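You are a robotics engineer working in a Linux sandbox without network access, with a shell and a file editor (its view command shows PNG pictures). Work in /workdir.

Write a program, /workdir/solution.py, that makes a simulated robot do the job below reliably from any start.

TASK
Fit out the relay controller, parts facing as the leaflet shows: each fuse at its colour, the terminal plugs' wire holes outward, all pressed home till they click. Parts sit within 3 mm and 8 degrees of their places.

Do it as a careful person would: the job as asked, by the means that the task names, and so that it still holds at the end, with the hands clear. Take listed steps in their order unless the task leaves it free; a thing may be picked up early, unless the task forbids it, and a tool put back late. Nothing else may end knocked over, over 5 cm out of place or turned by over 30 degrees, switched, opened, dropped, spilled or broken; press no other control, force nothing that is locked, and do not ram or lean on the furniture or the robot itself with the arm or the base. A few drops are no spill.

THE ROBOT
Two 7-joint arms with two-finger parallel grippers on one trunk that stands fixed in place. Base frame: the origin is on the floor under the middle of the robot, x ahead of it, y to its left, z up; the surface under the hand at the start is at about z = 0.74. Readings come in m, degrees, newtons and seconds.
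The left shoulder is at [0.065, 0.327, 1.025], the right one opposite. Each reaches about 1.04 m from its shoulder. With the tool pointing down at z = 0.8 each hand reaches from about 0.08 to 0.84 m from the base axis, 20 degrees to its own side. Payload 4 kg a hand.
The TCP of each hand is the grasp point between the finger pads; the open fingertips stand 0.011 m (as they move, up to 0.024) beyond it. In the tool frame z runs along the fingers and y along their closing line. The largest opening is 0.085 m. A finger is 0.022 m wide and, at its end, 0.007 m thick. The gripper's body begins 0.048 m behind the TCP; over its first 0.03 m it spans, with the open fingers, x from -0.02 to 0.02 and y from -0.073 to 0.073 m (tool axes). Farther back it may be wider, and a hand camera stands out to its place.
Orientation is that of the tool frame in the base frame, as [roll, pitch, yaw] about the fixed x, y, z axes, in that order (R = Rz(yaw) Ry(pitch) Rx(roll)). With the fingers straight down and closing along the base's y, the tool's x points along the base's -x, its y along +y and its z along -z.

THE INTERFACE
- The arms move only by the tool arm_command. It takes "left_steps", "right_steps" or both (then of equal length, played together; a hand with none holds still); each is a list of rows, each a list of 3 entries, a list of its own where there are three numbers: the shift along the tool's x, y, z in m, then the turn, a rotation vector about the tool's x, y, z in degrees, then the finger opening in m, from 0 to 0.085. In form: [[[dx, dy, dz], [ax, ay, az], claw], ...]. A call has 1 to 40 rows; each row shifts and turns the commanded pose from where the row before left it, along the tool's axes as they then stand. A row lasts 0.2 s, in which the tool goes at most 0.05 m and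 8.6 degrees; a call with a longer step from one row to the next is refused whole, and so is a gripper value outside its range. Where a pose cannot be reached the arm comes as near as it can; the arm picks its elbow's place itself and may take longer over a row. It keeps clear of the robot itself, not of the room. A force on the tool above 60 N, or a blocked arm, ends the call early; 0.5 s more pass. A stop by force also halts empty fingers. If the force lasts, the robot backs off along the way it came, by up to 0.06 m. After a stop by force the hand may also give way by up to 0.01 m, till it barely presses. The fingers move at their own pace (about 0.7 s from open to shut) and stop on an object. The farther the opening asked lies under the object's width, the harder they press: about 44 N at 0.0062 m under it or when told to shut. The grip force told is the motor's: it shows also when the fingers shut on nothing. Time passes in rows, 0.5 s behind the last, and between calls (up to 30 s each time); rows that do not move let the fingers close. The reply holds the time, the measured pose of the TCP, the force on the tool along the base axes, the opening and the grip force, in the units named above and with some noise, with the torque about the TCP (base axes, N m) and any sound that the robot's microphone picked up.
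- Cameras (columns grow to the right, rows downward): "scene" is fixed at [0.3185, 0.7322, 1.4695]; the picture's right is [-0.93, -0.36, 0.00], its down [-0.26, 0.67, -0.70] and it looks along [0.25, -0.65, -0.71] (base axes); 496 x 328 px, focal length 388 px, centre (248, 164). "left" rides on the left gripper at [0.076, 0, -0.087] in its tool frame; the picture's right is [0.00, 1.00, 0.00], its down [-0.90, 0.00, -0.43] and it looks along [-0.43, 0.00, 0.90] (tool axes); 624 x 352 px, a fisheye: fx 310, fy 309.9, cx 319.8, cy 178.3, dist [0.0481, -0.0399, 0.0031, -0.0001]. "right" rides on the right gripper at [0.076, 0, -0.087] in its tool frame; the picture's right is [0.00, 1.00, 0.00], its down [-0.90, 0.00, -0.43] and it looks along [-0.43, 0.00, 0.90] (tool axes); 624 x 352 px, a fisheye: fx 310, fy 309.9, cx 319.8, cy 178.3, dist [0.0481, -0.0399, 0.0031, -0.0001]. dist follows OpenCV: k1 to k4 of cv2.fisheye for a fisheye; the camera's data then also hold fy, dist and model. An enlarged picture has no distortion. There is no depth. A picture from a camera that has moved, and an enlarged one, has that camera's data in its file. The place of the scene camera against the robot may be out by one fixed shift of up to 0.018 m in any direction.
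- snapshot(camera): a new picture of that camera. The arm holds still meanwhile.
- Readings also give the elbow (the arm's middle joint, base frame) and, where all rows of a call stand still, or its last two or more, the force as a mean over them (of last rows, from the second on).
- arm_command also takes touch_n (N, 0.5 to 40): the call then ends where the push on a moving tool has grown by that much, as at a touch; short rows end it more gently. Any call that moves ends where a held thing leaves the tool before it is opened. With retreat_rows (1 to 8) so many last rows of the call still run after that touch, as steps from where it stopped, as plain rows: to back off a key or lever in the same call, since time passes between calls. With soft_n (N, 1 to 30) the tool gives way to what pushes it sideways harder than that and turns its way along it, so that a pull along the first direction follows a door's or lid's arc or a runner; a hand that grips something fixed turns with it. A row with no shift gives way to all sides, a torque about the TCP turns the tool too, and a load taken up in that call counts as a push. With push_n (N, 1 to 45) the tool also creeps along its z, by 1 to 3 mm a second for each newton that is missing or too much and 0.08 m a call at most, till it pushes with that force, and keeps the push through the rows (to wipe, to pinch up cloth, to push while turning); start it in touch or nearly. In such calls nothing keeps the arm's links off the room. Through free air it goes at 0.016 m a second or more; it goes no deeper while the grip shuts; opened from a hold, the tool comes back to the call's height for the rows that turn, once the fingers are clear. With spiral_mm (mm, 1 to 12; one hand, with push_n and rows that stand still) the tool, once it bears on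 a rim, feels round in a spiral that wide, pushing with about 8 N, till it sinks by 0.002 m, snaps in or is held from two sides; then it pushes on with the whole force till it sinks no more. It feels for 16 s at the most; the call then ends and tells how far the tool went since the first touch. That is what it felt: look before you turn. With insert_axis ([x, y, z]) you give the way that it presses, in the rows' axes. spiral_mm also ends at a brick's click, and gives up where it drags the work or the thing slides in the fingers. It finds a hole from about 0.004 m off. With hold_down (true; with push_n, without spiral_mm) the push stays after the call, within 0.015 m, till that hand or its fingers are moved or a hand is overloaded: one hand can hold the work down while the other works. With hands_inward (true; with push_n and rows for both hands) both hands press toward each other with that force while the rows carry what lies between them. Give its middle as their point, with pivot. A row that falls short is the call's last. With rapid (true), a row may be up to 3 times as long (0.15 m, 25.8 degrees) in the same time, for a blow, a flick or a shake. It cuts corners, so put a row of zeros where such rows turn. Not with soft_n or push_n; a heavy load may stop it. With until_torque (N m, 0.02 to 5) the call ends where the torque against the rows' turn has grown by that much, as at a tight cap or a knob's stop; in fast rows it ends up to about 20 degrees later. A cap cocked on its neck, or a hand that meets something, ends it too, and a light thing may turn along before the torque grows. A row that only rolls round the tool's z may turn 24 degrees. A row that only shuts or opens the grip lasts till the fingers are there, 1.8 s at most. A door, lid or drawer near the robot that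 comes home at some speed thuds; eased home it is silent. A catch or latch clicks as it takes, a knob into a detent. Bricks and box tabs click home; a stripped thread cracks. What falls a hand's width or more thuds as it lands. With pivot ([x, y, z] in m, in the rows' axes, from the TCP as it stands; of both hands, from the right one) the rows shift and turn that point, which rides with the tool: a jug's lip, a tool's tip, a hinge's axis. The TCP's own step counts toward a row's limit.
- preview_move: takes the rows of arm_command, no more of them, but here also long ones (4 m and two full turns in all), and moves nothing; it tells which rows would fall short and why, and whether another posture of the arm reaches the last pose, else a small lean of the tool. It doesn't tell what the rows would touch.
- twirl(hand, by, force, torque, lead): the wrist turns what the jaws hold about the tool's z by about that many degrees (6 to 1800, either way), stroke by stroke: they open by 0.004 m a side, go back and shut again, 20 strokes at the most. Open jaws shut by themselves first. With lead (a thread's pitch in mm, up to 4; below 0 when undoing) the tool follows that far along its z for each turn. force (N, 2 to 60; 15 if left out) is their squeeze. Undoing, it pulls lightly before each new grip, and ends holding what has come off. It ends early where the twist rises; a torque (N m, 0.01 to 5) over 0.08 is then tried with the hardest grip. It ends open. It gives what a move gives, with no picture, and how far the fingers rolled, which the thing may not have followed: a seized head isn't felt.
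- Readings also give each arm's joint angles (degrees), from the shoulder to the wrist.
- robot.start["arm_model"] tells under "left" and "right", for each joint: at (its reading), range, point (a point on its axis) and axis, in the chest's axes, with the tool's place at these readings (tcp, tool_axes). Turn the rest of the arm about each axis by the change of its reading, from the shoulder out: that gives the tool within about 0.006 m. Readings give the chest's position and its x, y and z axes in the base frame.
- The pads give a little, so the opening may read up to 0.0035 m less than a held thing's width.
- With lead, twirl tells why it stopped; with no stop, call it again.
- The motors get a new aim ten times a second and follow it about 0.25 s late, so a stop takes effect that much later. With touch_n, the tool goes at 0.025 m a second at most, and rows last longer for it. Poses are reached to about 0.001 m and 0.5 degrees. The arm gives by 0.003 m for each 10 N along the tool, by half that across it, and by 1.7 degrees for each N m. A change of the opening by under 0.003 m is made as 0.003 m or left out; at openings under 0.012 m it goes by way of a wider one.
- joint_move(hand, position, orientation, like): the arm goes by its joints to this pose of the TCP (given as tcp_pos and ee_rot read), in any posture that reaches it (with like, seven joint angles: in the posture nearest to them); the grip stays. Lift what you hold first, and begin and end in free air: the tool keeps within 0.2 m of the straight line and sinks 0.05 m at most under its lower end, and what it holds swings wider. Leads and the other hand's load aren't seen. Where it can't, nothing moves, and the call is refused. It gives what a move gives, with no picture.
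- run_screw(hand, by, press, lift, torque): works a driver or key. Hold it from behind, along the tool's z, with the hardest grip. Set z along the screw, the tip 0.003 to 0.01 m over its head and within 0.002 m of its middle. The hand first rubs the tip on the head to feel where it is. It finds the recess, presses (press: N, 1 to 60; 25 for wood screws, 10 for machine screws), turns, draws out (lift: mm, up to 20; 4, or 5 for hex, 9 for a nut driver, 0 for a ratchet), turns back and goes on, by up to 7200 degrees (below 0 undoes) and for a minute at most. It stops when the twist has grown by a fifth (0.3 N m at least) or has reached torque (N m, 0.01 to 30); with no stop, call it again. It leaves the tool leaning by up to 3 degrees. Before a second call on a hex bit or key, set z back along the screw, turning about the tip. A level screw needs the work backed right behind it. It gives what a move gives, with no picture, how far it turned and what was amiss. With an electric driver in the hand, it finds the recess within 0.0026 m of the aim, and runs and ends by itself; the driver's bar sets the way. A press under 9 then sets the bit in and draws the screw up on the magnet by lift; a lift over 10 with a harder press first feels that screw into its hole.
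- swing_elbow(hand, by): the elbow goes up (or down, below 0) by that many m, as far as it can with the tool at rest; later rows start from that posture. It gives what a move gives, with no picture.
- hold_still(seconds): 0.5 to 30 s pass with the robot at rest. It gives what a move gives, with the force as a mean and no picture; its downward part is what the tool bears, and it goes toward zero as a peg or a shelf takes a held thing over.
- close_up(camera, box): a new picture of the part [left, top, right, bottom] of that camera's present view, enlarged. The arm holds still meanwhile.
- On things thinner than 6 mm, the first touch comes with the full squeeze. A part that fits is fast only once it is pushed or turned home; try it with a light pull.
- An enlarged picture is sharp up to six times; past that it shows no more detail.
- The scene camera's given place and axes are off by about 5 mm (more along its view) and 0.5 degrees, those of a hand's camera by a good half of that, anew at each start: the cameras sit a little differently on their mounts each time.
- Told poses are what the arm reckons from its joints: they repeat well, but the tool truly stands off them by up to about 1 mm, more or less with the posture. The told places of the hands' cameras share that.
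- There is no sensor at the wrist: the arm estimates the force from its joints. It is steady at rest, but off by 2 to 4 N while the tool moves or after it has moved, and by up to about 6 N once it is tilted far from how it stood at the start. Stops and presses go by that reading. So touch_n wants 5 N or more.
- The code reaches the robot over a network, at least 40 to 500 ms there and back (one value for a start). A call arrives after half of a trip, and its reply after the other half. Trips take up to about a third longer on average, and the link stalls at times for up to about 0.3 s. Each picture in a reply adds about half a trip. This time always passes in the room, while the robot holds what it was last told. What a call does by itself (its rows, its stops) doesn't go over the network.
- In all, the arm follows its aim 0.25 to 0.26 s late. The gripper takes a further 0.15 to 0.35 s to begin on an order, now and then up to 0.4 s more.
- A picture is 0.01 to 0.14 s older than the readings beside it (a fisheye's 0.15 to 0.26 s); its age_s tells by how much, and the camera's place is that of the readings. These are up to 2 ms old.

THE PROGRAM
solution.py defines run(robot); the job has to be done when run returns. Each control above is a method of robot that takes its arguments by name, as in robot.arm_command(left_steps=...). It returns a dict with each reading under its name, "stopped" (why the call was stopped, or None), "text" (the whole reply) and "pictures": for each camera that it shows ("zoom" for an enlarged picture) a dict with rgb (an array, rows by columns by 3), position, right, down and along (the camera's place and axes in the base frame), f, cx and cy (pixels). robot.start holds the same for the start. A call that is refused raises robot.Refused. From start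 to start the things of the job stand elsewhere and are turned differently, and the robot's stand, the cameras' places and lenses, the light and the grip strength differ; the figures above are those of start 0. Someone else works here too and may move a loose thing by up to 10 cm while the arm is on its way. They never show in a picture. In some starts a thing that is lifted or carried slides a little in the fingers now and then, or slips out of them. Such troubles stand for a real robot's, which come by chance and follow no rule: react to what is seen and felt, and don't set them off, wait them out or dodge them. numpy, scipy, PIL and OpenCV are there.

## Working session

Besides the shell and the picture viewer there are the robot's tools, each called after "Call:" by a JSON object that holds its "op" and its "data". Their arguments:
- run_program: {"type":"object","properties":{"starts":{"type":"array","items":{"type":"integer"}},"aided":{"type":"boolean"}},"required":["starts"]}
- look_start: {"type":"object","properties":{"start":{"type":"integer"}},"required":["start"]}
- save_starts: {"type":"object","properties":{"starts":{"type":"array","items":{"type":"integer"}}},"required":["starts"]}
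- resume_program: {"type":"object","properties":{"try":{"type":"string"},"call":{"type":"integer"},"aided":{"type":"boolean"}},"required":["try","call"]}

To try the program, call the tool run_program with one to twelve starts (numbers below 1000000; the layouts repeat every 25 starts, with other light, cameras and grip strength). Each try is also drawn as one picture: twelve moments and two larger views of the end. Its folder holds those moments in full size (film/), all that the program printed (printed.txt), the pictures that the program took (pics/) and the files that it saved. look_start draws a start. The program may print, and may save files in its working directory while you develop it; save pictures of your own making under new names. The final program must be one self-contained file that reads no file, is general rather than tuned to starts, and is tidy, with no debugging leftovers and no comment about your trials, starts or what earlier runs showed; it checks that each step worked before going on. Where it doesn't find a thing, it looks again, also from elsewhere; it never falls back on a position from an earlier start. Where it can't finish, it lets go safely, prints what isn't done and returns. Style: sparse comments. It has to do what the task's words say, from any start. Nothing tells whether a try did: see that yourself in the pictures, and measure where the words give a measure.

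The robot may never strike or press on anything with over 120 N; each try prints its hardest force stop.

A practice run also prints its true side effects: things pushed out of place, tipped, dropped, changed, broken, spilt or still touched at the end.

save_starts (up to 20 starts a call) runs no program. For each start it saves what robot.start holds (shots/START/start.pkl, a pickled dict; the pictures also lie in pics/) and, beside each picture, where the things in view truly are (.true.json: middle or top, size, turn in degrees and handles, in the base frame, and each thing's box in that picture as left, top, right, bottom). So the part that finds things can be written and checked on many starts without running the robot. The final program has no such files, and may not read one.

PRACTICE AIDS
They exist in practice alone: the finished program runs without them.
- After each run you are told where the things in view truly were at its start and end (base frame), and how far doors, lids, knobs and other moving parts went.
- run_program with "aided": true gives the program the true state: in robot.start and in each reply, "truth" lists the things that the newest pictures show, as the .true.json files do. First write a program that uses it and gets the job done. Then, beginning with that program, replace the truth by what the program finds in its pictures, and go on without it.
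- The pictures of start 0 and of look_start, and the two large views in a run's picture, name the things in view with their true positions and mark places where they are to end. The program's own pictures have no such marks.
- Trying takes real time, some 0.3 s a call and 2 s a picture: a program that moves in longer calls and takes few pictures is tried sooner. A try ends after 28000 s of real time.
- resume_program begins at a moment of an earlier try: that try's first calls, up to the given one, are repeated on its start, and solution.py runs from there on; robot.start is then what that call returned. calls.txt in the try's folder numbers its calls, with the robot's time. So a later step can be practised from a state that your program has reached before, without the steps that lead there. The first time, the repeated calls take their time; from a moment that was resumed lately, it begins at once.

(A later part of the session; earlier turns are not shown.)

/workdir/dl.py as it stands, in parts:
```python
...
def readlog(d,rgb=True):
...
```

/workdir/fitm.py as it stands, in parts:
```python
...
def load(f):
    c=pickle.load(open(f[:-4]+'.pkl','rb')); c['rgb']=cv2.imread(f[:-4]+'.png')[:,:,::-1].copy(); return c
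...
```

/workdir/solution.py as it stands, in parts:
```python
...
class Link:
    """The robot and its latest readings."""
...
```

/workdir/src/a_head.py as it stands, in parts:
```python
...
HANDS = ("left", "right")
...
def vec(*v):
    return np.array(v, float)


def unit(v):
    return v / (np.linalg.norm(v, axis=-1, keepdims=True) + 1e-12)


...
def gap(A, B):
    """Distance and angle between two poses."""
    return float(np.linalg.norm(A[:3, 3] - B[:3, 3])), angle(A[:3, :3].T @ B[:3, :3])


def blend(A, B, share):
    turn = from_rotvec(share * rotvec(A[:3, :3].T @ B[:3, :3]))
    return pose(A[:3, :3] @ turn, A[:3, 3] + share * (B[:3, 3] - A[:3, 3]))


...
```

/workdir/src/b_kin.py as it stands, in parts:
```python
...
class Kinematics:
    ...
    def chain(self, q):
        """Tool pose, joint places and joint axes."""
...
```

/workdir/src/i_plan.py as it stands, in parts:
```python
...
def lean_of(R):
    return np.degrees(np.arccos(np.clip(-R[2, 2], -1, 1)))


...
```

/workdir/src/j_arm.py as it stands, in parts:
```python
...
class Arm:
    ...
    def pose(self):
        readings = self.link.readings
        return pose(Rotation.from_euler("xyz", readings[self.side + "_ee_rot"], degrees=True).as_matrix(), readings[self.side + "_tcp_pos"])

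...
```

```bash
cd /workdir && python3 lg.py 013_start1 908 935 "" | cut -c1-260; echo; python3 lg.py 013_start1 1580 1625 "" | cut -c1-330; echo;  python3 lg.py 013_start3 254 290 "" | cut -c1-330; echo;  python3 lg.py 013_start3 1523 1548 "" | cut -c1-330
```

```text
396 908.8 arm_co r  n4 c0 p[507.1  26.7 816. ] r[179.9   1.   90.2] F[-1.3  1.7 -1.1] w13.3
398 910.2 close_ r  446_zoom.png
399 912.4 arm_co r  n1 c0 p[507.3  27.2 814.8] r[179.6   1.7  90.3] F[-2.7 -1.2 11.2] w13.3
400 913.9 arm_co r  n3 c0 p[506.6  26.9 857.2] r[179.9   1.9  90.2] F[ 0.6  1.  -1.8] w13.3
401 916.1 joint_ r  p[399.6 -40.2 865.1] r[179.8   1.9  90.2] F[ 0.5  0.8 -1.4] w13.3
402 921.0 arm_co r {'touch_n': 7} n31 c0 p[399.7 -38.9 778.7] r[179.9   1.9  90.2] F[ 0.  -0.1 -0.8] w13.3 ST stopped in row 20 (right hand): the force on the t
403 922.4 arm_co r  n1 c19 p[399.7 -38.9 778.6] r[179.9   1.9  90.2] F[ 0.   0.2 -1.9] w19.0
404 924.5 arm_co r  n6 c19 p[400.2 -37.8 849.2] r[179.8   1.8  90.2] F[ 0.2  0.8 -2.1] w19.0
405 925.5 arm_co r  n1 c19 p[399.5 -38.3 864.3] r[179.8   1.8  90.2] F[ 0.  -0.8 -1.7] w19.0
406 927.4 arm_co r  n1 c85 p[399.6 -38.2 864.2] r[179.9   1.9  90.2] F[ 0.  -0.8 -1.7] w85.3
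407 933.2 joint_ r  p[ 419.1  -38.1 1000.1] r[ 179.9    0.2 -179.9] F[ 0.   0.7 -1.9] w85.3
409 934.6 close_ r  458_zoom.png
410 934.6 close_ r  459_zoom.png

707 1580.5 arm_co r  n1 c0 p[522.   92.3 766.6] r[180.  -50.   79.5] F[ 1.9 -1.2 -3.5] w20.7
708 1582.3 arm_co r {'touch_n': 15} n5 c0 p[521.8  92.2 780.5] r[-180.   -49.9   79.5] F[ 3.  -0.4 -3.3] w20.7
709 1584.0 arm_co r  n4 c0 p[521.2  91.  862. ] r[179.7 -50.1  79.5] F[ 2.3  0.6 -1.6] w20.7
710 1585.8 joint_ r  p[499.2  71.4 932.8] r[179.8 -50.2  79.4] F[ 2.5  0.4 -2.8] w20.7
711 joint_move REFUSED it found no way there; nothing moved
712 1587.3 joint_ r  p[499.4  71.5 932.3] r[179.8 -50.2  79.4] F[ 2.5  0.3 -2.9] w20.7
713 joint_move REFUSED it found no way there; nothing moved
714 joint_move REFUSED it found no way there; nothing moved
715 1589.7 joint_ r  p[ 461.8   37.3 1002.6] r[179.7 -50.2  79.4] F[ 2.2 -0.5 -2.6] w20.7
716 joint_move REFUSED it found no way there; nothing moved
717 1591.2 joint_ r  p[ 461.9   37.4 1002.4] r[179.8 -50.2  79.4] F[ 2.2 -0.5 -2.8] w20.7
718 joint_move REFUSED it found no way there; nothing moved
719 joint_move REFUSED it found no way there; nothing moved
720 1594.2 joint_ r  p[388.2 -29.9 962.4] r[179.7 -50.2  79.4] F[ 2.5 -0.6 -2.4] w20.7
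721 joint_move REFUSED it found no way there; nothing moved
722 1595.6 joint_ r  p[388.2 -29.9 962.3] r[179.8 -50.2  79.4] F[ 2.4 -0.7 -2.4] w20.7
723 joint_move REFUSED it found no way there; nothing moved
724 joint_move REFUSED it found no way there; nothing moved
725 1599.5 joint_ r  p[ 411.3   -9.9 1112.5] r[179.5 -50.2  80. ] F[ 2.2  0.9 -2. ] w20.7
726 joint_move REFUSED it found no way there; nothing moved
727 1601.0 joint_ r  p[ 410.8   -9.7 1112.1] r[179.5 -50.2  79.4] F[ 1.9  1.1 -1.9] w20.7
728 joint_move REFUSED it found no way there; nothing moved
729 joint_move REFUSED it found no way there; nothing moved
730 1604.2 joint_ r  p[476.6  51.2 961.8] r[179.9 -50.4  79.3] F[ 1.9  0.6 -2.5] w20.7
731 joint_move REFUSED it found no way there; nothing moved
732 1608.3 joint_ r  p[380.3 -40.2 864.6] r[179.7 -50.5  79.6] F[ 2.6  1.2 -2.5] w20.7
733 1613.7 arm_co r {'touch_n': 7} n31 c0 p[380.3 -39.3 766.7] r[179.7 -50.5  79.6] F[ 3.7 -0.7 -0.6] w20.7 ST stopped in row 23 (right hand): the force on the t
734 1615.2 arm_co r  n1 c27 p[380.3 -39.3 766.7] r[179.7 -50.6  79.6] F[ 3.8 -0.4 -1.7] w27.2
735 1617.2 arm_co r  n6 c27 p[374.1 -69.5 821.6] r[179.7 -50.5  79.6] F[ 3.1 -0.9 -2.4] w26.9
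736 1618.5 arm_co r  n2 c27 p[374.7 -69.7 865.3] r[179.6 -50.5  79.6] F[ 2.2 -0.2 -3.7] w26.9
737 1620.4 arm_co r  n1 c85 p[374.6 -69.4 865.5] r[-180.   -50.2   79.3] F[ 2.8  0.5 -1.7] w85.3

142 254.4 arm_co l  n1 c0 p[382.7 170.5 759.1] r[180.  -68.6  29.3] F[ 1.  -0.2  3.1] w18.7
143 256.0 arm_co l {'touch_n': 15} n5 c0 p[382.4 170.2 773.2] r[-179.9  -68.5   29.2] F[1.5 0.3 1.6] w18.7
144 257.4 arm_co l  n4 c0 p[383. 171. 854.] r[-180.   -68.5   29.4] F[ 1.8 -0.4  0.1] w18.7
145 259.6 joint_ l  p[310.8 206.4 994.2] r[179.9 -68.6  29.5] F[2.6 0.5 0.9] w18.7
146 joint_move REFUSED it found no way there; nothing moved
147 joint_move REFUSED it found no way there; nothing moved
148 261.8 joint_ l  p[ 247.8  237.  1104.3] r[-179.8  -68.6   29.1] F[3.  0.7 1. ] w18.7
149 joint_move REFUSED it found no way there; nothing moved
150 262.7 joint_ l  p[ 248.1  237.1 1104.2] r[-179.7  -68.7   29. ] F[3.  0.8 1.1] w18.7
151 267.7 joint_ l  p[335.2 -79.4 953.2] r[148.5  -6.5  36.2] F[1.1 0.5 0. ] w18.7
152 joint_move REFUSED it found no way there; nothing moved
153 joint_move REFUSED it found no way there; nothing moved
154 272.5 joint_ l  p[329.4 197.6 954.4] r[-179.6  -68.5   28.9] F[1.2 0.7 0.5] w18.7
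155 joint_move REFUSED it found no way there; nothing moved
156 274.3 joint_ l  p[339.9 200.4 864.7] r[-179.5  -68.6   28.5] F[2.1 0.  2.7] w18.7
157 279.8 arm_co l {'touch_n': 7} n31 c0 p[340.5 200.1 759.1] r[-179.7  -68.6   28.7] F[1.  0.3 2.9] w18.7 ST stopped in row 24 (left hand): the force on the to
158 281.0 arm_co l  n1 c25 p[340.5 200.1 759.1] r[-179.8  -68.6   29.3] F[0.9 0.7 2.4] w24.7
159 282.6 arm_co l  n5 c25 p[307.4 182.5 804.1] r[-179.8  -68.5   29.1] F[2.6 0.9 1.7] w24.7
160 283.8 arm_co l  n3 c25 p[307.8 182.6 864.6] r[-179.8  -68.4   29.2] F[2.1 0.1 0.5] w24.7
161 285.2 arm_co l  n1 c85 p[307.8 182.5 864.5] r[-179.8  -68.5   29.2] F[2.  0.1 0.7] w84.8
162 287.5 joint_ l  p[ 238.7  223.7 1004.7] r[-179.7  -68.6   28.8] F[ 2.2 -0.5  0.1] w84.8

782 1523.4 arm_co r  n4 c0 p[597.4  22.7 813. ] r[-179.7   31.9  -90. ] F[-1.3  0.5  0.7] w26.8
784 1524.6 close_ r  843_zoom.png
785 1526.6 arm_co r  n3 c0 p[596.8  22.7 864.7] r[-179.7   31.8  -90. ] F[-0.7  0.   0.9] w26.8
786 1529.0 joint_ r  p[399.8  40.1 865.3] r[179.9  31.9 -90. ] F[-0.7  0.1  1.8] w26.8
787 1533.7 arm_co r {'touch_n': 7} n31 c0 p[400.5  39.1 778.3] r[-179.6   31.6  -89.7] F[-0.2 -1.3  1.3] w26.8 ST stopped in row 20 (right hand): the force on the t
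788 1534.9 arm_co r  n1 c33 p[400.4  39.2 778.3] r[-179.6   31.6  -90.2] F[-0.8 -1.2 -0.4] w32.8
789 1536.7 arm_co r  n6 c33 p[399.9  17.3 842.4] r[-179.5   31.6  -90.2] F[-0.9  0.1  0.8] w32.8
790 1537.5 arm_co r  n1 c33 p[399.9  18.  864.4] r[-179.5   31.6  -90.2] F[-1.8  1.4  0.1] w32.8
791 1539.1 arm_co r  n1 c85 p[400.   18.2 864.7] r[-179.6   31.6  -89.9] F[-0.4  0.4  1.2] w84.8
```

```bash
cd /workdir && cat > t13.py <<'E'
exec(open('/workdir/dl.py').read())
for d in sys.argv[1:]:
    L=readlog('/workdir/runs/'+d,False); st=L[0][2]
    K={h:Kinematics(st['arm_model'][h],pose(np.array(st['chest axes']).T,st['chest position'])) for h in HANDS}; last=st
    ok=[]
    for i,(n,k,o) in enumerate(L):
        if n=='joint_move':
            h=k['hand']; a=vec(*last[h+'_joint angles']); b=vec(*k['like'])
            P=np.array([K[h].chain(q)[0][:3,3] for q in np.linspace(a,b,30)])
            u=unit(P[-1]-P[0]); t=np.clip((P-P[0])@u,0,np.linalg.norm(P[-1]-P[0])); dev=np.linalg.norm(P-P[0]-np.outer(t,u),axis=1).max(); sink=min(P[0,2],P[-1,2])-P[:,2].min()
            if not isinstance(o,dict): print(i,h[0],'REF dev %.2f sink %.3f'%(dev,sink),a.round(),b.round())
            else:
                ok.append((dev,sink,np.abs(a-b).max(),o['time']-last['time'],np.abs(vec(*o[h+'_joint angles'])-b).max()))
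        if isinstance(o,dict) and 'left_tcp_pos' in o: last=o
    ok=np.array(ok); print(len(ok),ok.max(0)); print(ok[np.argsort(-ok[:,0])[:5]]); print(ok[np.argsort(-ok[:,1])[:5]])
print(K['left'].limits.T)
E
python3 t13.py 013_start1 013_start3
```

```text
711 r REF dev 0.25 sink 0.085 [ 11.  35. -18. 107. 103. -31. -57.] [-15.  35. -31. 101. -10.  77. -41.]
713 r REF dev 0.05 sink 0.000 [ 11.  35. -18. 107. 103. -31. -57.] [ -8.  39. -39. 105.  56.  16. -37.]
714 r REF dev 0.12 sink 0.000 [ 11.  35. -18. 107. 103. -31. -57.] [-15.  26. -42. 109.  29.  35. -32.]
716 r REF dev 0.30 sink 0.083 [  8.  22. -17. 112. 111. -37. -68.] [-22.  24. -34. 104. -13.  86. -39.]
718 r REF dev 0.09 sink 0.000 [  8.  23. -17. 112. 111. -37. -68.] [-21.  31. -55. 109.  46.  24. -29.]
719 r REF dev 0.10 sink 0.000 [  8.  23. -17. 112. 111. -37. -68.] [-18.  19. -40. 129.  32.  20. -36.]
721 r REF dev 0.27 sink 0.084 [ -6.  19. -23. 130.  98. -37. -45.] [-32.  18. -34. 123. -11.  77. -27.]
723 r REF dev 0.04 sink 0.000 [ -6.  19. -23. 130.  99. -37. -45.] [-23.  22. -48. 130.  62.   7. -47.]
724 r REF dev 0.13 sink 0.000 [ -6.  19. -23. 130.  99. -37. -45.] [-37.   8. -58. 107.   8.  50. -13.]
726 r REF dev 0.39 sink 0.078 [  0.   5. -17. 110. 124. -53. -86.] [-33.   7. -35. 101. -17. 107. -33.]
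728 r REF dev 0.17 sink 0.000 [  0.   5. -17. 110. 124. -52. -86.] [-50.  20. -85. 108.  26.  38. -13.]
729 r REF dev 0.28 sink 0.002 [  0.   5. -17. 110. 124. -52. -86.] [-36.  18. -64.  95.  17.  78. 150.]
731 r REF dev 0.22 sink 0.000 [  8.  29. -18. 111. 105. -33. -60.] [-36.  18. -64.  95.  17.  78. 150.]
1049 r REF dev 0.28 sink 0.092 [  69.   31.  -31.  134. -126.  -93.    5.] [  14.   30.  -15.   76.  -12.   66. -112.]
1052 r REF dev 0.03 sink 0.000 [ 47.  30. -23. 120. -95. -39. -26.] [ 37.  29.  -6. 100. -41.  20. -84.]
236 [  0.37   0.1  303.59  25.7   19.59]
[[  0.37   0.1  196.64  14.1    6.8 ]
 [  0.32   0.   146.1    8.7    1.3 ]
 [  0.27   0.06 152.35   8.7    0.65]
 [  0.23   0.01 144.98   9.4    3.46]
 [  0.22   0.07 145.65   9.     0.19]]
[[  0.37   0.1  196.64  14.1    6.8 ]
 [  0.13   0.09 252.81  13.7    0.62]
 [  0.09   0.08 258.84  14.1    4.14]
 [  0.09   0.08 259.14  13.8    4.34]
 [  0.09   0.08 258.84  13.8    3.64]]
146 l REF dev 0.40 sink 0.108 [  66.   28.  -31.  138. -122.  -90.    7.] [ 23.  47. -12.  47.  -2. 104. -33.]
147 l REF dev 0.08 sink 0.079 [  66.   28.  -31.  138. -122.  -90.    7.] [ 51.  21.   2. 103. -44.  29. -37.]
149 l REF dev 0.45 sink 0.049 [  69.    6.  -38.  132. -137. -103.   27.] [ 21.  35. -14.  50.  -4. 113. -35.]
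152 l REF dev 0.10 sink 0.000 [  37.   18.  -31.  118. -126.  -25.   36.] [ 30.  28. -15.  85. -34.  54. -32.]
153 l REF dev 0.18 sink 0.000 [  37.   18.  -31.  118. -126.  -25.   36.] [-36.  18. -64.  95.  17.  77. 149.]
155 l REF dev 0.36 sink 0.085 [  66.   36.  -28.  138. -116.  -87.    1.] [-36.  18. -64.  95.  17.  77. 149.]
184 r REF dev 0.19 sink 0.075 [ 81.  42.  -8. 123. -63. -66.  17.] [ 24.  58. -11.  38.  -1. 102. -32.]
254 r REF dev 0.20 sink 0.000 [ 34.  40. -10.  84.  20.  52. 129.] [ 39.  38. -16. 109. -95. -39.  57.]
256 r REF dev 0.05 sink 0.000 [ 39.  29.  -7.  98. -33.  15.  86.] [ 39.  38. -16. 109. -95. -39.  57.]
258 r REF dev 0.23 sink 0.000 [ 34.  32. -11.  84.  18.  59. 131.] [  37.   28.  -20.  111. -107.  -42.   70.]
262 r REF dev 0.03 sink 0.000 [ 57.  28.  14. 103. -63.   8.  80.] [  37.   28.  -20.  111. -107.  -42.   70.]
264 r REF dev 0.07 sink 0.000 [ 44.  18.   0. 101. -31.  24.  81.] [ 39.  38. -16. 109. -95. -39.  57.]
266 r REF dev 0.27 sink 0.000 [ 32.  22. -14.  87.  16.  66. 132.] [  34.   16.  -24.  113. -120.  -45.   82.]
270 r REF dev 0.06 sink 0.000 [ 70.  17.  31. 106. -41.  16.  58.] [  34.   16.  -24.  113. -120.  -45.   82.]
272 r REF dev 0.07 sink 0.000 [ 19.  11. -26. 121. -39.  12.  93.] [ 39.  38. -16. 109. -95. -39.  57.]
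274 r REF dev 0.22 sink 0.000 [ 31.  12. -14. 109.  16.  55. 129.] [  40.    9.  -23.  132. -112.  -42.   64.]
278 r REF dev 0.02 sink 0.000 [ 48.   8.   1. 126. -62.   1.  82.] [  40.    9.  -23.  132. -112.  -42.   64.]
279 r REF dev 0.04 sink 0.000 [ 48.   8.   1. 126. -62.   1.  82.] [ 54.   3.  12.  98. -21.  41.  70.]
280 r REF dev 0.09 sink 0.000 [ 48.   8.   1. 126. -62.   1.  82.] [ 30.  10. -15.  83.  12.  82. 136.]
281 r REF dev 0.09 sink 0.000 [ 48.   8.   1. 126. -62.   1.  82.] [ 30.  10. -15.  83.  12.  82. 136.]
283 r REF dev 0.20 sink 0.000 [-35.  18. -62.  94.  16.  77. 150.] [ 39.  38. -16. 109. -95. -39.  57.]
286 r REF dev 0.20 sink 0.000 [-35.  18. -63.  94.  17.  78. 150.] [  36.   22.  -22.  113. -112.  -43.   74.]
438 l REF dev 0.18 sink 0.059 [ 20.   6.  30. 128. -31.  40. -99.] [-13.  41. -12. 131.  99. -63. -10.]
1038 l REF dev 0.26 sink 0.092 [  68.   30.  -30.  138. -122.  -90.    6.] [  16.   31.  -14.   74.  -11.   66. -114.]
1041 l REF dev 0.03 sink 0.000 [ 47.  29. -20. 122. -93. -36. -26.] [ 36.  29.  -7. 100. -39.  20. -85.]
188 [  0.31   0.08 303.68  24.1    5.76]
[[  0.31   0.07 158.55   9.5    0.59]
 [  0.3    0.   144.7    9.1    1.29]
 [  0.26   0.05 145.04   9.     0.64]
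 [  0.24   0.   152.86   9.7    0.41]
 [  0.16   0.   129.31   6.6    4.13]]
[[  0.09   0.08  62.06   4.8    1.34]
 [  0.09   0.08 259.02  13.6    4.42]
 [  0.09   0.08 259.22  13.6    4.32]
 [  0.31   0.07 158.55   9.5    0.59]
 [  0.08   0.07 266.55  14.2    0.47]]
[[-175. -126. -175.    2. -175. -117. -175.]
 [ 175.  126.  175.  145.  175.  117.  175.]]
```

```bash
cd /workdir && cat > t13.py <<'E'
exec(open('/workdir/dl.py').read())
for d in sys.argv[1:]:
    L=readlog('/workdir/runs/'+d,False); st=L[0][2]
    K={h:Kinematics(st['arm_model'][h],pose(np.array(st['chest axes']).T,st['chest position'])) for h in HANDS}; last=st
    for i,(n,k,o) in enumerate(L):
        if n=='joint_move':
            h=k['hand']; a=vec(*last[h+'_joint angles']); b=vec(*k['like'])
            Ts=[K[h].chain(q)[0] for q in np.linspace(a,b,30)]; P=np.array([T[:3,3] for T in Ts])
            u=unit(P[-1]-P[0]); t=np.clip((P-P[0])@u,0,np.linalg.norm(P[-1]-P[0])); dev=np.linalg.norm(P-P[0]-np.outer(t,u),axis=1).max(); sink=min(P[0,2],P[-1,2])-P[:,2].min()
            ref=not isinstance(o,dict)
            if (not ref and (a[5]*b[5]<0 or dev>.2 or sink>.05)) or ref and dev<.19 and sink<.045:
                print(i,h[0],'REF' if ref else 'ok ','dev %.2f sink %.3f'%(dev,sink),a.round().astype(int),b.round().astype(int),'z %.2f %.2f'%(P[0,2],P[-1,2]),'lean',[int(lean_of(T)) for T in Ts[::7]],'' if ref else ('%.0f s'%(o['time']-last['time']),(vec(*o[h+'_joint angles'])-b).round().astype(int).tolist()))
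        if isinstance(o,dict) and 'left_tcp_pos' in o: last=o
E
python3 t13.py 013_start1 013_start3 | sed 's/  */ /g'
```

```text
49 r ok dev 0.12 sink 0.000 [ 14 17 -33 98 10 68 130] [ 40 49 -27 111 -45 -54 35] z 1.00 0.88 lean [0, 23, 41, 52, 58] ('20 s', [1, -1, 2, 0, 0, 1, -1])
61 r ok dev 0.06 sink 0.000 [ 46 54 -23 100 -51 -51 39] [ 40 37 -22 102 3 0 61] z 0.86 0.92 lean [59, 59, 57, 52, 45] ('5 s', [0, 0, 0, 0, -19, 0, 19])
109 r ok dev 0.23 sink 0.006 [ 26 54 -23 47 19 82 47] [ 39 45 -29 118 -60 -63 30] z 0.92 0.89 lean [0, 27, 46, 53, 57] ('9 s', [2, -1, 3, 0, 0, 2, -2])
121 r ok dev 0.05 sink 0.000 [ 36 44 -23 115 -61 -50 37] [ 34 31 -22 109 -2 2 60] z 0.87 0.93 lean [53, 53, 52, 49, 42] ('6 s', [1, 0, 2, 0, -20, 0, 19])
153 r ok dev 0.09 sink 0.075 [ 28 54 -24 68 -37 37 84] [ 36 27 -20 113 76 40 68] z 0.93 0.93 lean [49, 29, 14, 21, 37] ('7 s', [0, 0, 1, 0, -1, 0, 0])
213 r ok dev 0.13 sink 0.085 [ 70 23 132 108 -17 88 -115] [-37 54 -36 99 -26 80 137] z 1.09 0.94 lean [0, 15, 31, 49, 67] ('14 s', [0, 0, -1, 0, 0, 0, 0])
288 l ok dev 0.08 sink 0.065 [ 62 17 114 115 -17 73 -123] [-49 17 -79 110 18 67 144] z 1.02 1.00 lean [0, 14, 20, 15, 2] ('14 s', [0, 0, 0, 0, 0, 0, 0])
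355 r ok dev 0.09 sink 0.079 [ 62 17 113 115 -16 73 -123] [ -72 20 -106 119 21 69 136] z 1.02 1.00 lean [0, 18, 26, 20, 3] ('14 s', [2, 3, -1, 0, 3, 1, -4])
483 r ok dev 0.09 sink 0.080 [ 62 17 114 115 -16 73 -123] [ -72 20 -106 119 21 69 136] z 1.02 1.00 lean [0, 18, 26, 20, 3] ('14 s', [3, 3, 0, 0, 2, 1, -4])
611 r ok dev 0.09 sink 0.080 [ 63 17 114 115 -16 72 -122] [ -72 20 -106 119 21 69 136] z 1.02 1.00 lean [0, 18, 26, 20, 3] ('14 s', [3, 3, 0, 0, 2, 1, -4])
664 r ok dev 0.03 sink 0.003 [ 25 46 -17 75 12 63 135] [ 50 41 -16 94 -32 -2 80] z 0.86 0.92 lean [2, 14, 27, 38, 47] ('4 s', [0, 0, 0, 0, 1, 0, -1])
677 r ok dev 0.05 sink 0.002 [ 73 62 -20 91 -70 -75 34] [ 48 48 -13 80 -36 10 0] z 0.85 0.90 lean [69, 63, 58, 54, 47] ('7 s', [0, 0, 0, 0, 1, 0, 0])
697 r ok dev 0.05 sink 0.000 [ 4 41 -28 88 65 16 -37] [ 9 33 -12 103 111 -39 -65] z 0.95 0.96 lean [45, 51, 54, 53, 50] ('4 s', [1, 0, 1, 0, 0, -1, 0])
713 r REF dev 0.05 sink 0.000 [ 11 35 -18 107 103 -31 -57] [ -8 39 -39 105 56 16 -37] z 0.93 0.88 lean [50, 50, 47, 42, 34] 
714 r REF dev 0.12 sink 0.000 [ 11 35 -18 107 103 -31 -57] [-15 26 -42 109 29 35 -32] z 0.93 0.93 lean [50, 50, 45, 35, 21] 
718 r REF dev 0.09 sink 0.000 [ 8 23 -17 112 111 -37 -68] [-21 31 -55 109 46 24 -29] z 1.00 0.95 lean [50, 54, 53, 46, 34] 
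719 r REF dev 0.10 sink 0.000 [ 8 23 -17 112 111 -37 -68] [-18 19 -40 129 32 20 -36] z 1.00 0.89 lean [50, 52, 47, 36, 21] 
723 r REF dev 0.04 sink 0.000 [ -6 19 -23 130 99 -37 -45] [-23 22 -48 130 62 7 -47] z 0.96 0.91 lean [50, 47, 44, 39, 33] 
724 r REF dev 0.13 sink 0.000 [ -6 19 -23 130 99 -37 -45] [-37 8 -58 107 8 50 -13] z 0.96 1.04 lean [50, 50, 47, 36, 20] 
728 r REF dev 0.17 sink 0.000 [ 0 5 -17 110 124 -52 -86] [-50 20 -85 108 26 38 -13] z 1.11 1.06 lean [50, 64, 66, 55, 35] 
738 r ok dev 0.16 sink 0.018 [ -8 35 -18 139 78 -38 -6] [ 6 25 -46 92 18 71 125] z 0.87 1.00 lean [50, 36, 27, 17, 2] ('8 s', [0, 0, -1, 0, 0, 0, 0])
814 r ok dev 0.09 sink 0.080 [ 62 17 114 115 -17 73 -122] [ -72 20 -106 119 21 69 136] z 1.02 1.00 lean [0, 18, 26, 20, 3] ('14 s', [3, 3, 0, 0, 2, 1, -4])
839 r ok dev 0.10 sink 0.032 [-34 25 -24 110 35 25 -70] [-25 45 -29 133 88 -39 -6] z 0.92 0.88 lean [25, 30, 36, 44, 57] ('4 s', [0, 0, -1, 0, -1, 1, 0])
852 r ok dev 0.37 sink 0.098 [-50 14 -48 142 104 -50 -35] [ 81 26 149 99 -13 103 -113] z 1.00 1.16 lean [59, 36, 42, 40, 6] ('14 s', [-7, 2, -2, 0, -2, 1, 5])
862 r ok dev 0.08 sink 0.008 [ 2 22 5 127 40 13 -36] [-24 32 -35 133 88 -39 -21] z 0.86 0.95 lean [22, 26, 33, 44, 57] ('4 s', [0, 0, 1, 0, 0, 0, 0])
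876 r ok dev 0.22 sink 0.067 [-36 20 -49 140 91 -40 -30] [ 8 43 -26 61 2 105 -31] z 1.00 1.01 lean [59, 46, 29, 6, 25] ('9 s', [0, 0, 0, 0, 0, 0, 0])
1035 r ok dev 0.27 sink 0.059 [ 3 17 -23 111 0 58 124] [ 67 44 -28 123 -116 -95 6] z 0.93 0.94 lean [7, 31, 43, 45, 65] ('9 s', [-1, 0, -1, 0, 0, 0, 0])
1052 r REF dev 0.03 sink 0.000 [ 47 30 -23 120 -95 -39 -26] [ 37 29 -6 100 -41 20 -84] z 0.88 0.96 lean [36, 40, 44, 44, 40] 
1054 r ok dev 0.10 sink 0.000 [ 28 29 -33 130 -54 -24 -68] [ 17 48 -13 70 -11 54 -110] z 0.87 0.87 lean [37, 38, 37, 32, 22] ('6 s', [1, 0, 2, 0, -1, 0, 1])
1118 r ok dev 0.07 sink 0.057 [ 34 57 -21 53 36 36 153] [-15 44 -26 89 -41 54 112] z 0.93 0.94 lean [39, 28, 25, 33, 47] ('7 s', [0, 0, 0, 0, 0, 0, 0])
1136 r ok dev 0.13 sink 0.074 [-19 44 -28 90 -38 54 112] [ 76 20 134 108 -15 87 -120] z 0.93 1.09 lean [48, 23, 7, 6, 1] ('12 s', [-6, 3, -2, 0, -2, 1, 4])
1160 r ok dev 0.32 sink 0.000 [ 62 17 114 115 -16 73 -123] [ 87 54 -12 113 -69 -73 18] z 1.02 0.87 lean [0, 27, 47, 61, 69] ('9 s', [1, 0, 1, 0, 0, 1, -1])
1173 r ok dev 0.03 sink 0.002 [ 48 38 -4 102 -48 -1 -35] [ 4 44 -14 79 -12 53 -97] z 0.88 0.87 lean [40, 36, 31, 26, 20] ('5 s', [0, 0, 0, 0, 0, 0, 1])
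79 l ok dev 0.02 sink 0.003 [ -3 34 -25 97 22 30 23] [-15 38 -16 115 29 -21 -6] z 0.91 0.88 lean [23, 29, 36, 42, 49] ('3 s', [-1, 0, -1, 0, 0, 1, 0])
91 l ok dev 0.03 sink 0.004 [-21 46 -20 107 34 -18 -5] [ -6 34 -36 113 55 21 33] z 0.86 0.87 lean [50, 43, 36, 30, 25] ('4 s', [0, 0, 0, 0, -1, 0, 1])
132 l ok dev 0.26 sink 0.049 [ 2 14 -27 115 9 52 116] [ 63 43 -29 126 -113 -93 6] z 0.94 0.94 lean [0, 31, 44, 46, 64] ('9 s', [0, -1, 0, 0, 0, 1, 0])
152 l REF dev 0.10 sink 0.000 [ 37 18 -31 118 -126 -25 36] [ 30 28 -15 85 -34 54 -32] z 0.95 1.04 lean [32, 50, 59, 55, 41] 
153 l REF dev 0.18 sink 0.000 [ 37 18 -31 118 -126 -25 36] [-36 18 -64 95 17 77 149] z 0.95 1.05 lean [32, 54, 56, 38, 5] 
154 l ok dev 0.09 sink 0.081 [ 37 18 -31 118 -126 -25 36] [ 65 37 -29 138 -116 -87 0] z 0.95 0.95 lean [32, 24, 32, 48, 65] ('5 s', [1, -1, 1, 0, 0, 1, 1])
163 l ok dev 0.10 sink 0.057 [ 74 29 -43 138 -138 -96 -2] [ 10 12 -65 130 -130 -24 85] z 1.00 0.95 lean [68, 46, 27, 17, 26] ('5 s', [-2, 1, -2, 0, 2, -1, -1])
164 l ok dev 0.10 sink 0.000 [ 8 12 -67 130 -128 -25 84] [ -64 12 -111 113 -35 49 82] z 0.95 1.12 lean [29, 49, 60, 60, 48] ('6 s', [5, 3, 2, 0, 4, -2, -4])
171 r ok dev 0.30 sink 0.000 [ 62 17 114 115 -17 73 -122] [ 84 53 -12 115 -66 -72 17] z 1.02 0.87 lean [0, 26, 46, 59, 68] ('9 s', [1, 0, 1, 0, 0, 1, 0])
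185 r ok dev 0.05 sink 0.025 [ 81 42 -8 123 -63 -66 17] [ 52 39 -7 90 -29 22 -13] z 0.93 0.91 lean [68, 57, 49, 43, 36] ('6 s', [1, 0, 1, 0, -1, 0, 0])
256 r REF dev 0.05 sink 0.000 [ 39 29 -7 98 -33 15 86] [ 39 38 -16 109 -95 -39 57] z 0.98 0.86 lean [42, 47, 48, 45, 40] 
262 r REF dev 0.03 sink 0.000 [ 57 28 14 103 -63 8 80] [ 37 28 -20 111 -107 -42 70] z 0.98 0.93 lean [45, 48, 48, 45, 40] 
264 r REF dev 0.07 sink 0.000 [ 44 18 0 101 -31 24 81] [ 39 38 -16 109 -95 -39 57] z 1.05 0.86 lean [42, 49, 50, 47, 40] 
270 r REF dev 0.06 sink 0.000 [ 70 17 31 106 -41 16 58] [ 34 16 -24 113 -120 -45 82] z 1.05 1.00 lean [46, 55, 57, 52, 41] 
272 r REF dev 0.07 sink 0.000 [ 19 11 -26 121 -39 12 93] [ 39 38 -16 109 -95 -39 57] z 1.01 0.86 lean [41, 46, 46, 43, 39] 
277 r ok dev 0.03 sink 0.000 [ 20 11 -22 117 -25 27 112] [ 44 8 -3 126 -68 0 88] z 0.99 1.01 lean [31, 36, 41, 44, 45] ('4 s', [3, 0, 4, 0, 6, 1, -6])
278 r REF dev 0.02 sink 0.000 [ 48 8 1 126 -62 1 82] [ 40 9 -23 132 -112 -42 64] z 1.01 0.96 lean [45, 47, 46, 44, 40] 
279 r REF dev 0.04 sink 0.000 [ 48 8 1 126 -62 1 82] [ 54 3 12 98 -21 41 70] z 1.01 1.16 lean [45, 48, 48, 46, 42] 
280 r REF dev 0.09 sink 0.000 [ 48 8 1 126 -62 1 82] [ 30 10 -15 83 12 82 136] z 1.01 1.13 lean [45, 43, 33, 19, 10] 
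281 r REF dev 0.09 sink 0.000 [ 48 8 1 126 -62 1 82] [ 30 10 -15 83 12 82 136] z 1.01 1.13 lean [45, 43, 33, 19, 10] 
441 l ok dev 0.04 sink 0.002 [ 14 18 21 130 -3 13 -52] [-10 30 -9 131 56 -21 -38] z 0.87 0.85 lean [20, 25, 28, 32, 36] ('4 s', [-3, 0, -3, 0, -1, 1, 2])
452 l ok dev 0.04 sink 0.027 [-15 52 -11 126 101 -61 -5] [-10 39 -44 110 60 14 59] z 0.86 0.88 lean [69, 57, 49, 41, 34] ('5 s', [0, 0, 0, 0, 1, 0, -1])
482 r ok dev 0.24 sink 0.001 [ 62 17 113 115 -16 73 -123] [ 57 51 -13 109 -54 -61 30] z 1.02 0.88 lean [0, 25, 43, 56, 66] ('10 s', [0, 0, 0, 0, 0, 0, 0])
494 r ok dev 0.05 sink 0.002 [ 55 53 -14 96 -62 -48 39] [ 38 50 -11 73 -33 31 3] z 0.86 0.89 lean [59, 54, 50, 46, 40] ('6 s', [0, 0, 0, 0, 0, 0, 0])
525 l ok dev 0.08 sink 0.065 [ 62 17 113 115 -16 73 -123] [-49 17 -79 110 18 67 144] z 1.02 1.00 lean [0, 14, 20, 15, 2] ('14 s', [0, 0, 0, 0, 0, 0, 0])
592 r ok dev 0.09 sink 0.080 [ 62 17 114 115 -17 73 -123] [ -71 20 -106 119 21 69 136] z 1.02 1.00 lean [0, 18, 26, 20, 3] ('14 s', [4, 3, 0, 0, 3, 2, -4])
802 l ok dev 0.08 sink 0.065 [ 63 17 114 115 -16 73 -123] [-49 17 -79 110 18 67 144] z 1.02 1.00 lean [0, 14, 20, 15, 2] ('14 s', [0, 0, 0, 0, 0, 0, 0])
869 r ok dev 0.09 sink 0.079 [ 62 17 113 115 -16 73 -123] [ -71 20 -106 119 21 69 136] z 1.02 1.00 lean [0, 18, 26, 20, 3] ('14 s', [3, 3, -1, 0, 3, 2, -4])
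1024 l ok dev 0.31 sink 0.068 [ 13 21 -22 105 14 65 20] [ 64 44 -29 126 -113 -93 5] z 0.94 0.94 lean [10, 26, 42, 45, 64] ('10 s', [0, 0, 1, 0, 0, 0, 0])
1041 l REF dev 0.03 sink 0.000 [ 47 29 -20 122 -93 -36 -26] [ 36 29 -7 100 -39 20 -85] z 0.87 0.95 lean [35, 39, 42, 42, 39] 
1043 l ok dev 0.10 sink 0.000 [ 28 30 -32 132 -49 -23 -71] [ 19 49 -13 68 -10 55 -112] z 0.87 0.87 lean [36, 37, 36, 31, 21] ('6 s', [0, 0, 0, 0, 1, 0, 0])
```

```bash
cd /workdir && cat > t13.py <<'E'
exec(open('/workdir/dl.py').read())
rows=[]
for d in sys.argv[1:]:
    L=readlog('/workdir/runs/'+d,False); st=L[0][2]
    K={h:Kinematics(st['arm_model'][h],pose(np.array(st['chest axes']).T,st['chest position'])) for h in HANDS}; last=st
    for i,(n,k,o) in enumerate(L):
        if n=='joint_move':
            h=k['hand']; a=vec(*last[h+'_joint angles']); b=vec(*k['like'])
            C=[K[h].chain(q) for q in np.linspace(a,b,40)]; Ts=[c[0] for c in C]; P=np.array([T[:3,3] for T in Ts])
            u=unit(P[-1]-P[0]); t=np.clip((P-P[0])@u,0,np.linalg.norm(P[-1]-P[0])); dev=np.linalg.norm(P-P[0]-np.outer(t,u),axis=1).max(); sink=min(P[0,2],P[-1,2])-P[:,2].min()
            sig=min(np.linalg.svd(np.vstack([np.cross(ax,T[:3,3]-p).T,0.3*ax.T]),compute_uv=False)[-1] for T,p,ax in C)
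            od=max(gap(T,blend(Ts[0],Ts[-1],j/39))[1] for j,T in enumerate(Ts))
            rows.append((sig,not isinstance(o,dict),last[h+'_finger_force']>5,dev,sink,od,i,o['time']-last['time'] if isinstance(o,dict) else 0,np.abs(a-b).max()))
        if isinstance(o,dict) and 'left_tcp_pos' in o: last=o
rows.sort()
for r in rows:
    if r[0]<0.03 or r[1] or (r[2] and (r[3]>.15 or r[4]>.04)): print('%.3f %s %s dev %.2f sink %.3f od %.0f  #%d %.1fs %.0f'%(r[0],'REF' if r[1] else 'ok ','held' if r[2] else '    ',*r[3:]))
E
python3 t13.py 013_start1 013_start3 | paste - - | cut -c1-150
```

```text
0.002 REF held dev 0.18 sink 0.000 od 176  #153 0.0s 143	0.002 ok       dev 0.01 sink 0.000 od 1  #973 2.4s 35
0.003 REF held dev 0.39 sink 0.078 od 71  #726 0.0s 160	0.004 REF held dev 0.10 sink 0.000 od 26  #152 0.0s 93
0.005 REF held dev 0.28 sink 0.002 od 68  #729 0.0s 236	0.006 ok  held dev 0.03 sink 0.000 od 2  #277 3.7s 43
0.007 REF held dev 0.02 sink 0.000 od 5  #278 0.0s 50	0.008 ok       dev 0.10 sink 0.000 od 21  #164 5.7s 94
0.008 ok  held dev 0.03 sink 0.004 od 11  #282 7.1s 83	0.008 REF held dev 0.04 sink 0.000 od 7  #279 0.0s 41
0.008 REF held dev 0.09 sink 0.000 od 16  #280 0.0s 81	0.008 REF held dev 0.09 sink 0.000 od 16  #281 0.0s 81
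0.009 REF held dev 0.22 sink 0.000 od 53  #731 0.0s 209	0.009 ok       dev 0.05 sink 0.000 od 10  #697 3.8s 55
0.010 REF held dev 0.45 sink 0.049 od 79  #149 0.0s 216	0.011 REF held dev 0.30 sink 0.083 od 48  #716 0.0s 125
0.011 REF held dev 0.22 sink 0.000 od 177  #274 0.0s 128	0.013 ok       dev 0.37 sink 0.098 od 178  #852 14.1s 197
0.014 REF held dev 0.27 sink 0.000 od 178  #266 0.0s 136	0.014 REF held dev 0.09 sink 0.000 od 14  #718 0.0s 65
0.014 REF held dev 0.17 sink 0.000 od 30  #728 0.0s 98	0.014 REF held dev 0.06 sink 0.000 od 15  #270 0.0s 78
0.014 REF held dev 0.03 sink 0.000 od 6  #262 0.0s 49	0.015 REF held dev 0.05 sink 0.000 od 8  #713 0.0s 47
0.015 REF held dev 0.25 sink 0.085 od 38  #711 0.0s 113	0.015 REF held dev 0.20 sink 0.000 od 180  #286 0.0s 128
0.016 REF held dev 0.27 sink 0.084 od 39  #721 0.0s 114	0.016 REF held dev 0.13 sink 0.000 od 26  #724 0.0s 91
0.016 REF held dev 0.04 sink 0.000 od 4  #723 0.0s 44	0.016 REF held dev 0.12 sink 0.000 od 16  #714 0.0s 74
0.018 REF held dev 0.10 sink 0.000 od 15  #719 0.0s 80	0.018 REF held dev 0.08 sink 0.079 od 27  #147 0.0s 118
0.020 REF held dev 0.40 sink 0.108 od 65  #146 0.0s 194	0.020 ok  held dev 0.22 sink 0.067 od 35  #876 9.0s 146
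0.022 REF held dev 0.07 sink 0.000 od 8  #272 0.0s 56	0.023 REF held dev 0.03 sink 0.000 od 12  #1052 0.0s 59
0.023 REF held dev 0.03 sink 0.000 od 12  #1041 0.0s 59	0.023 ok       dev 0.04 sink 0.027 od 12  #452 4.6s 75
0.023 REF held dev 0.23 sink 0.000 od 177  #258 0.0s 125	0.024 REF held dev 0.07 sink 0.000 od 11  #264 0.0s 64
0.024 REF held dev 0.28 sink 0.092 od 59  #1049 0.0s 159	0.025 REF held dev 0.26 sink 0.092 od 58  #1038 0.0s 156
0.025 REF held dev 0.20 sink 0.000 od 178  #283 0.0s 116	0.025 ok  held dev 0.02 sink 0.000 od 2  #261 3.2s 51
0.026 ok       dev 0.08 sink 0.008 od 6  #862 3.6s 52	0.027 ok  held dev 0.01 sink 0.000 od 2  #263 2.5s 31
0.028 REF held dev 0.05 sink 0.000 od 9  #256 0.0s 62	0.029 ok       dev 0.16 sink 0.018 od 32  #738 7.6s 131
0.030 ok       dev 0.10 sink 0.032 od 15  #839 4.3s 64	0.030 ok  held dev 0.02 sink 0.000 od 3  #271 3.5s 57
0.033 REF held dev 0.20 sink 0.000 od 177  #254 0.0s 115	0.037 REF held dev 0.36 sink 0.085 od 178  #155 0.0s 164
0.042 REF held dev 0.18 sink 0.059 od 179  #438 0.0s 130	0.044 ok  held dev 0.11 sink 0.048 od 8  #1085 7.3s 115
0.050 ok  held dev 0.09 sink 0.081 od 14  #154 4.8s 62	0.050 REF held dev 0.19 sink 0.075 od 31  #184 0.0s 169
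0.069 ok  held dev 0.09 sink 0.075 od 6  #153 6.7s 113	0.074 ok  held dev 0.07 sink 0.057 od 3  #1118 6.8s 77
```

```bash
cd /workdir && cat > x1.py <<'E'
def run(robot):
    link=Link(robot); st=robot.start
    K=Kinematics(st['arm_model']['right'],pose(np.array(st['chest axes']).T,st['chest position']))
    def go(q):
        q=vec(*q); P=K.chain(q)[0]; t=link.readings['time']; a=vec(*link.readings['right_joint angles'])
        try:
            r=link('joint_move',hand='right',position=P[:3,3].tolist(),orientation=Rotation.from_matrix(P[:3,:3]).as_euler('xyz',degrees=True).tolist(),like=q.tolist())
            print('ok ',a.round().astype(int).tolist(),q.astype(int).tolist(),'%.1f'%(r['time']-t),(vec(*r['right_joint angles'])-q).round().astype(int).tolist()); return True
        except Trouble as e: print('REF',a.round().astype(int).tolist(),q.astype(int).tolist()); return False
    A=[8,23,-17,112,111,-37,-68]
    for claw in (0.085,0.0):
        link('arm_command',right_steps=[[[0,0,0],[0,0,0],claw]])
        for B in ([-21,31,-55,109,46,24,-29],[-18,19,-40,129,32,20,-36],[-22,24,-34,104,-13,86,-39]):
            go(A); go(B)
        go(A); go([0,23,-20,110,20,-20,0]); go([-22,24,-34,104,-13,86,-39])
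E
cat src/*.py x1.py > solution.py
```

```text
(no output)
```

Call:
{"op": "run_program", "data": {"starts": [1], "aided": true}}

```text
start 1: the program ran to its end; ended at 118 s after 20 calls; force stops 0; side effects: none; picture: runs/014_start1/film.png
truly, at the start (base frame, m): red fuse middle [0.541, 0.221, 0.742], turned -61.0 degrees; blue fuse middle [0.514, 0.329, 0.742], turned 7.0 degrees; yellow fuse middle [0.606, 0.118, 0.742], turned 153.0 degrees; green fuse middle [0.609, 0.193, 0.742], turned 172.0 degrees; green terminal plug middle [0.399, 0.286, 0.746], turned -70.0 degrees; green terminal plug middle [0.409, 0.152, 0.756], turned -118.0 degrees; green terminal plug middle [0.386, 0.11, 0.756], turned -118.0 degrees; green terminal plug middle [0.524, 0.108, 0.746], turned -11.0 degrees; blue display module middle [0.731, -0.344, 0.749], turned -171.0 degrees; purple control module middle [0.66, -0.26, 0.749], turned 73.0 degrees; red radio module middle [0.444, -0.123, 0.754], turned 7.0 degrees; white knob middle [0.497, -0.351, 0.748], turned 83.0 degrees; orange relay middle [0.715, 0.35, 0.75], turned -128.0 degrees; orange relay middle [0.823, 0.224, 0.75], turned -1.0 degrees; orange relay middle [0.737, 0.24, 0.75], turned -145.0 degrees; orange relay middle [0.66, 0.044, 0.751], turned 20.0 degrees
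truly, at the end (base frame, m): red fuse middle [0.541, 0.221, 0.742], turned -61.0 degrees; blue fuse middle [0.514, 0.329, 0.742], turned 7.0 degrees; yellow fuse middle [0.606, 0.118, 0.742], turned 153.0 degrees; green fuse middle [0.609, 0.193, 0.742], turned 172.0 degrees; green terminal plug middle [0.399, 0.286, 0.746], turned -70.0 degrees; green terminal plug middle [0.409, 0.152, 0.756], turned -118.0 degrees; green terminal plug middle [0.386, 0.11, 0.756], turned -118.0 degrees; green terminal plug middle [0.524, 0.108, 0.746], turned -11.0 degrees; blue display module middle [0.731, -0.344, 0.749], turned -171.0 degrees; purple control module middle [0.66, -0.26, 0.749], turned 73.0 degrees; red radio module middle [0.444, -0.123, 0.754], turned 7.0 degrees; white knob middle [0.497, -0.351, 0.748], turned 83.0 degrees; orange relay middle [0.715, 0.35, 0.75], turned -128.0 degrees; orange relay middle [0.823, 0.224, 0.75], turned -1.0 degrees; orange relay middle [0.737, 0.24, 0.75], turned -145.0 degrees; orange relay middle [0.66, 0.044, 0.751], turned 20.0 degrees
ok  [7, 34, -32, 74, 18, 77, 142] [8, 23, -17, 112, 111, -37, -68] 11.5 [0, 0, 0, 0, 0, 0, 0]
ok  [8, 23, -17, 112, 111, -37, -68] [-21, 31, -55, 109, 46, 24, -29] 4.4 [0, 0, 0, 0, 1, 0, -1]
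ok  [-21, 31, -55, 109, 47, 24, -30] [8, 23, -17, 112, 111, -37, -68] 4.3 [0, 0, 0, 0, 0, 0, 0]
ok  [8, 23, -17, 112, 111, -36, -68] [-18, 19, -40, 129, 32, 20, -36] 5.1 [1, 0, 2, 0, -2, 0, 2]
ok  [-17, 19, -38, 129, 30, 20, -34] [8, 23, -17, 112, 111, -37, -68] 5.2 [1, 0, 2, 0, 0, 0, 0]
ok  [9, 23, -15, 112, 111, -38, -68] [-22, 24, -34, 104, -13, 86, -39] 7.9 [2, -1, 3, 0, -1, 0, 2]
ok  [-20, 23, -31, 104, -14, 86, -38] [8, 23, -17, 112, 111, -37, -68] 7.7 [-1, 0, -2, 0, 0, 1, 0]
ok  [7, 23, -19, 112, 111, -36, -68] [0, 23, -20, 110, 20, -20, 0] 5.6 [1, 0, 1, 0, 2, -1, -2]
ok  [1, 23, -19, 110, 22, -21, -2] [-22, 24, -34, 104, -13, 86, -39] 6.4 [2, 0, 2, 0, -1, 0, 1]
ok  [-20, 24, -32, 104, -14, 86, -38] [8, 23, -17, 112, 111, -37, -68] 9.9 [-1, 0, -2, 0, 0, 1, 0]
ok  [7, 23, -19, 112, 111, -36, -68] [-21, 31, -55, 109, 46, 24, -29] 4.3 [0, 0, 1, 0, -2, 0, 2]
ok  [-21, 31, -54, 109, 44, 24, -28] [8, 23, -17, 112, 111, -37, -68] 4.3 [0, 0, 0, 0, 0, 0, 0]
ok  [8, 23, -17, 112, 111, -37, -68] [-18, 19, -40, 129, 32, 20, -36] 5.2 [1, 0, 1, 0, -1, 0, 1]
ok  [-17, 19, -39, 129, 31, 20, -35] [8, 23, -17, 112, 111, -37, -68] 5.3 [0, 0, 0, 0, 0, 0, 0]
ok  [8, 23, -17, 112, 111, -37, -68] [-22, 24, -34, 104, -13, 86, -39] 8.4 [0, 0, 0, 0, 0, 0, 0]
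ok  [-22, 24, -34, 104, -13, 86, -39] [8, 23, -17, 112, 111, -37, -68] 7.5 [0, 0, -1, 0, 0, 1, 0]
ok  [8, 23, -18, 112, 111, -36, -68] [0, 23, -20, 110, 20, -20, 0] 5.7 [0, 0, 0, 0, 0, 0, 0]
ok  [0, 23, -20, 110, 20, -20, 0] [-22, 24, -34, 104, -13, 86, -39] 6.4 [2, -1, 3, 0, -1, 0, 2]
```

```bash
cd /workdir && grep -n -E "^ *(70[6-9]|71[01])\b" runs/013_start1/calls.txt | cut -c1-140; cat > x1.py <<'E'
def run(robot):
    link=Link(robot); st=robot.start
    import pickle
    s0=pickle.load(open('/workdir/shots/1/start.pkl','rb'))
    K=Kinematics(s0['arm_model']['right'],pose(np.array(s0['chest axes']).T,s0['chest position']))
    def go(q):
        q=vec(*q); P=K.chain(q)[0]; t=link.readings['time']; a=vec(*link.readings['right_joint angles'])
        try:
            r=link('joint_move',hand='right',position=P[:3,3].tolist(),orientation=Rotation.from_matrix(P[:3,:3]).as_euler('xyz',degrees=True).tolist(),like=q.tolist())
            print('ok ',a.round().astype(int).tolist(),q.astype(int).tolist(),'%.1f'%(r['time']-t),(vec(*r['right_joint angles'])-q).round().astype(int).tolist(),r['right_gripper_width']); return True
        except Trouble as e: print('REF',a.round().astype(int).tolist(),q.astype(int).tolist(),str(e)[24:]); return False
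    A=[8,23,-17,112,111,-37,-68]
    go(A)
    for q6 in (-20,-10,-3,3,10,20): go([8,23,-17,112,111,q6,-68])
    go(A)
    go([-22,24,-34,104,-13,86,-39])
    go([0,23,-20,110,20,-20,0]); go([-22,24,-34,104,-13,86,-39])
    go([0,23,-20,110,45,-25,0]); go([0,23,-20,110,45,25,0]); go([0,23,-20,110,60,-25,0]); go([0,23,-20,110,60,25,0]); go([0,23,-20,110,75,-25,0]); go([0,23,-20,110,75,25,0])
    go([0,23,-20,110,90,25,0]); go([0,23,-20,110,90,-25,0]); go([0,23,-20,110,130,25,0]); go([0,23,-20,110,130,-25,0]);
    go([-22,24,-34,104,-13,86,-39]); go([-22,24,-34,104,-13,86,160]); go([-22,24,-34,104,-13,86,-160])
E
cat src/*.py x1.py > solution.py
```

```text
706:706 1578.8 s arm_command
707:707 1580.5 s arm_command
708:708 1582.3 s arm_command
709:709 1584.0 s arm_command
710:710 1585.8 s joint_move
711:711 1587.3 s joint_move
```

```bash
cd /workdir && python3 lg.py 013_start1 108 126 | cut -c1-140
```

```text
57 109.5 arm_co r {'touch_n': 8} n13 c28 p[524.5 210.1 761.1] r[180. -60.  28.] F[ 0.8 -0.6  0.6] w28.6
58 111.0 arm_co r  n1 c0 p[524.4 210.1 761.5] r[-180.   -60.1   28. ] F[ 0.8 -0.6  0.7] w19.0
59 112.8 arm_co r {'touch_n': 15} n5 c0 p[524.9 210.6 776.2] r[-180.   -60.1   28. ] F[-0.1 -0.8 -1. ] w19.0
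60 114.5 arm_co r  n4 c0 p[524.6 210.6 856.6] r[179.7 -59.7  28.2] F[ 0.5 -0.1 -0.6] w19.0
61 119.9 joint_ r  p[392.6 240.5 918.8] r[145.2 -29.1 126.1] F[ 2.   0.  -2.3] w19.0
62 124.8 joint_ r  p[531.9  28.7 863.1] r[179.7  29.8 179.9] F[-0.3  0.4 -0.9] w19.0
```

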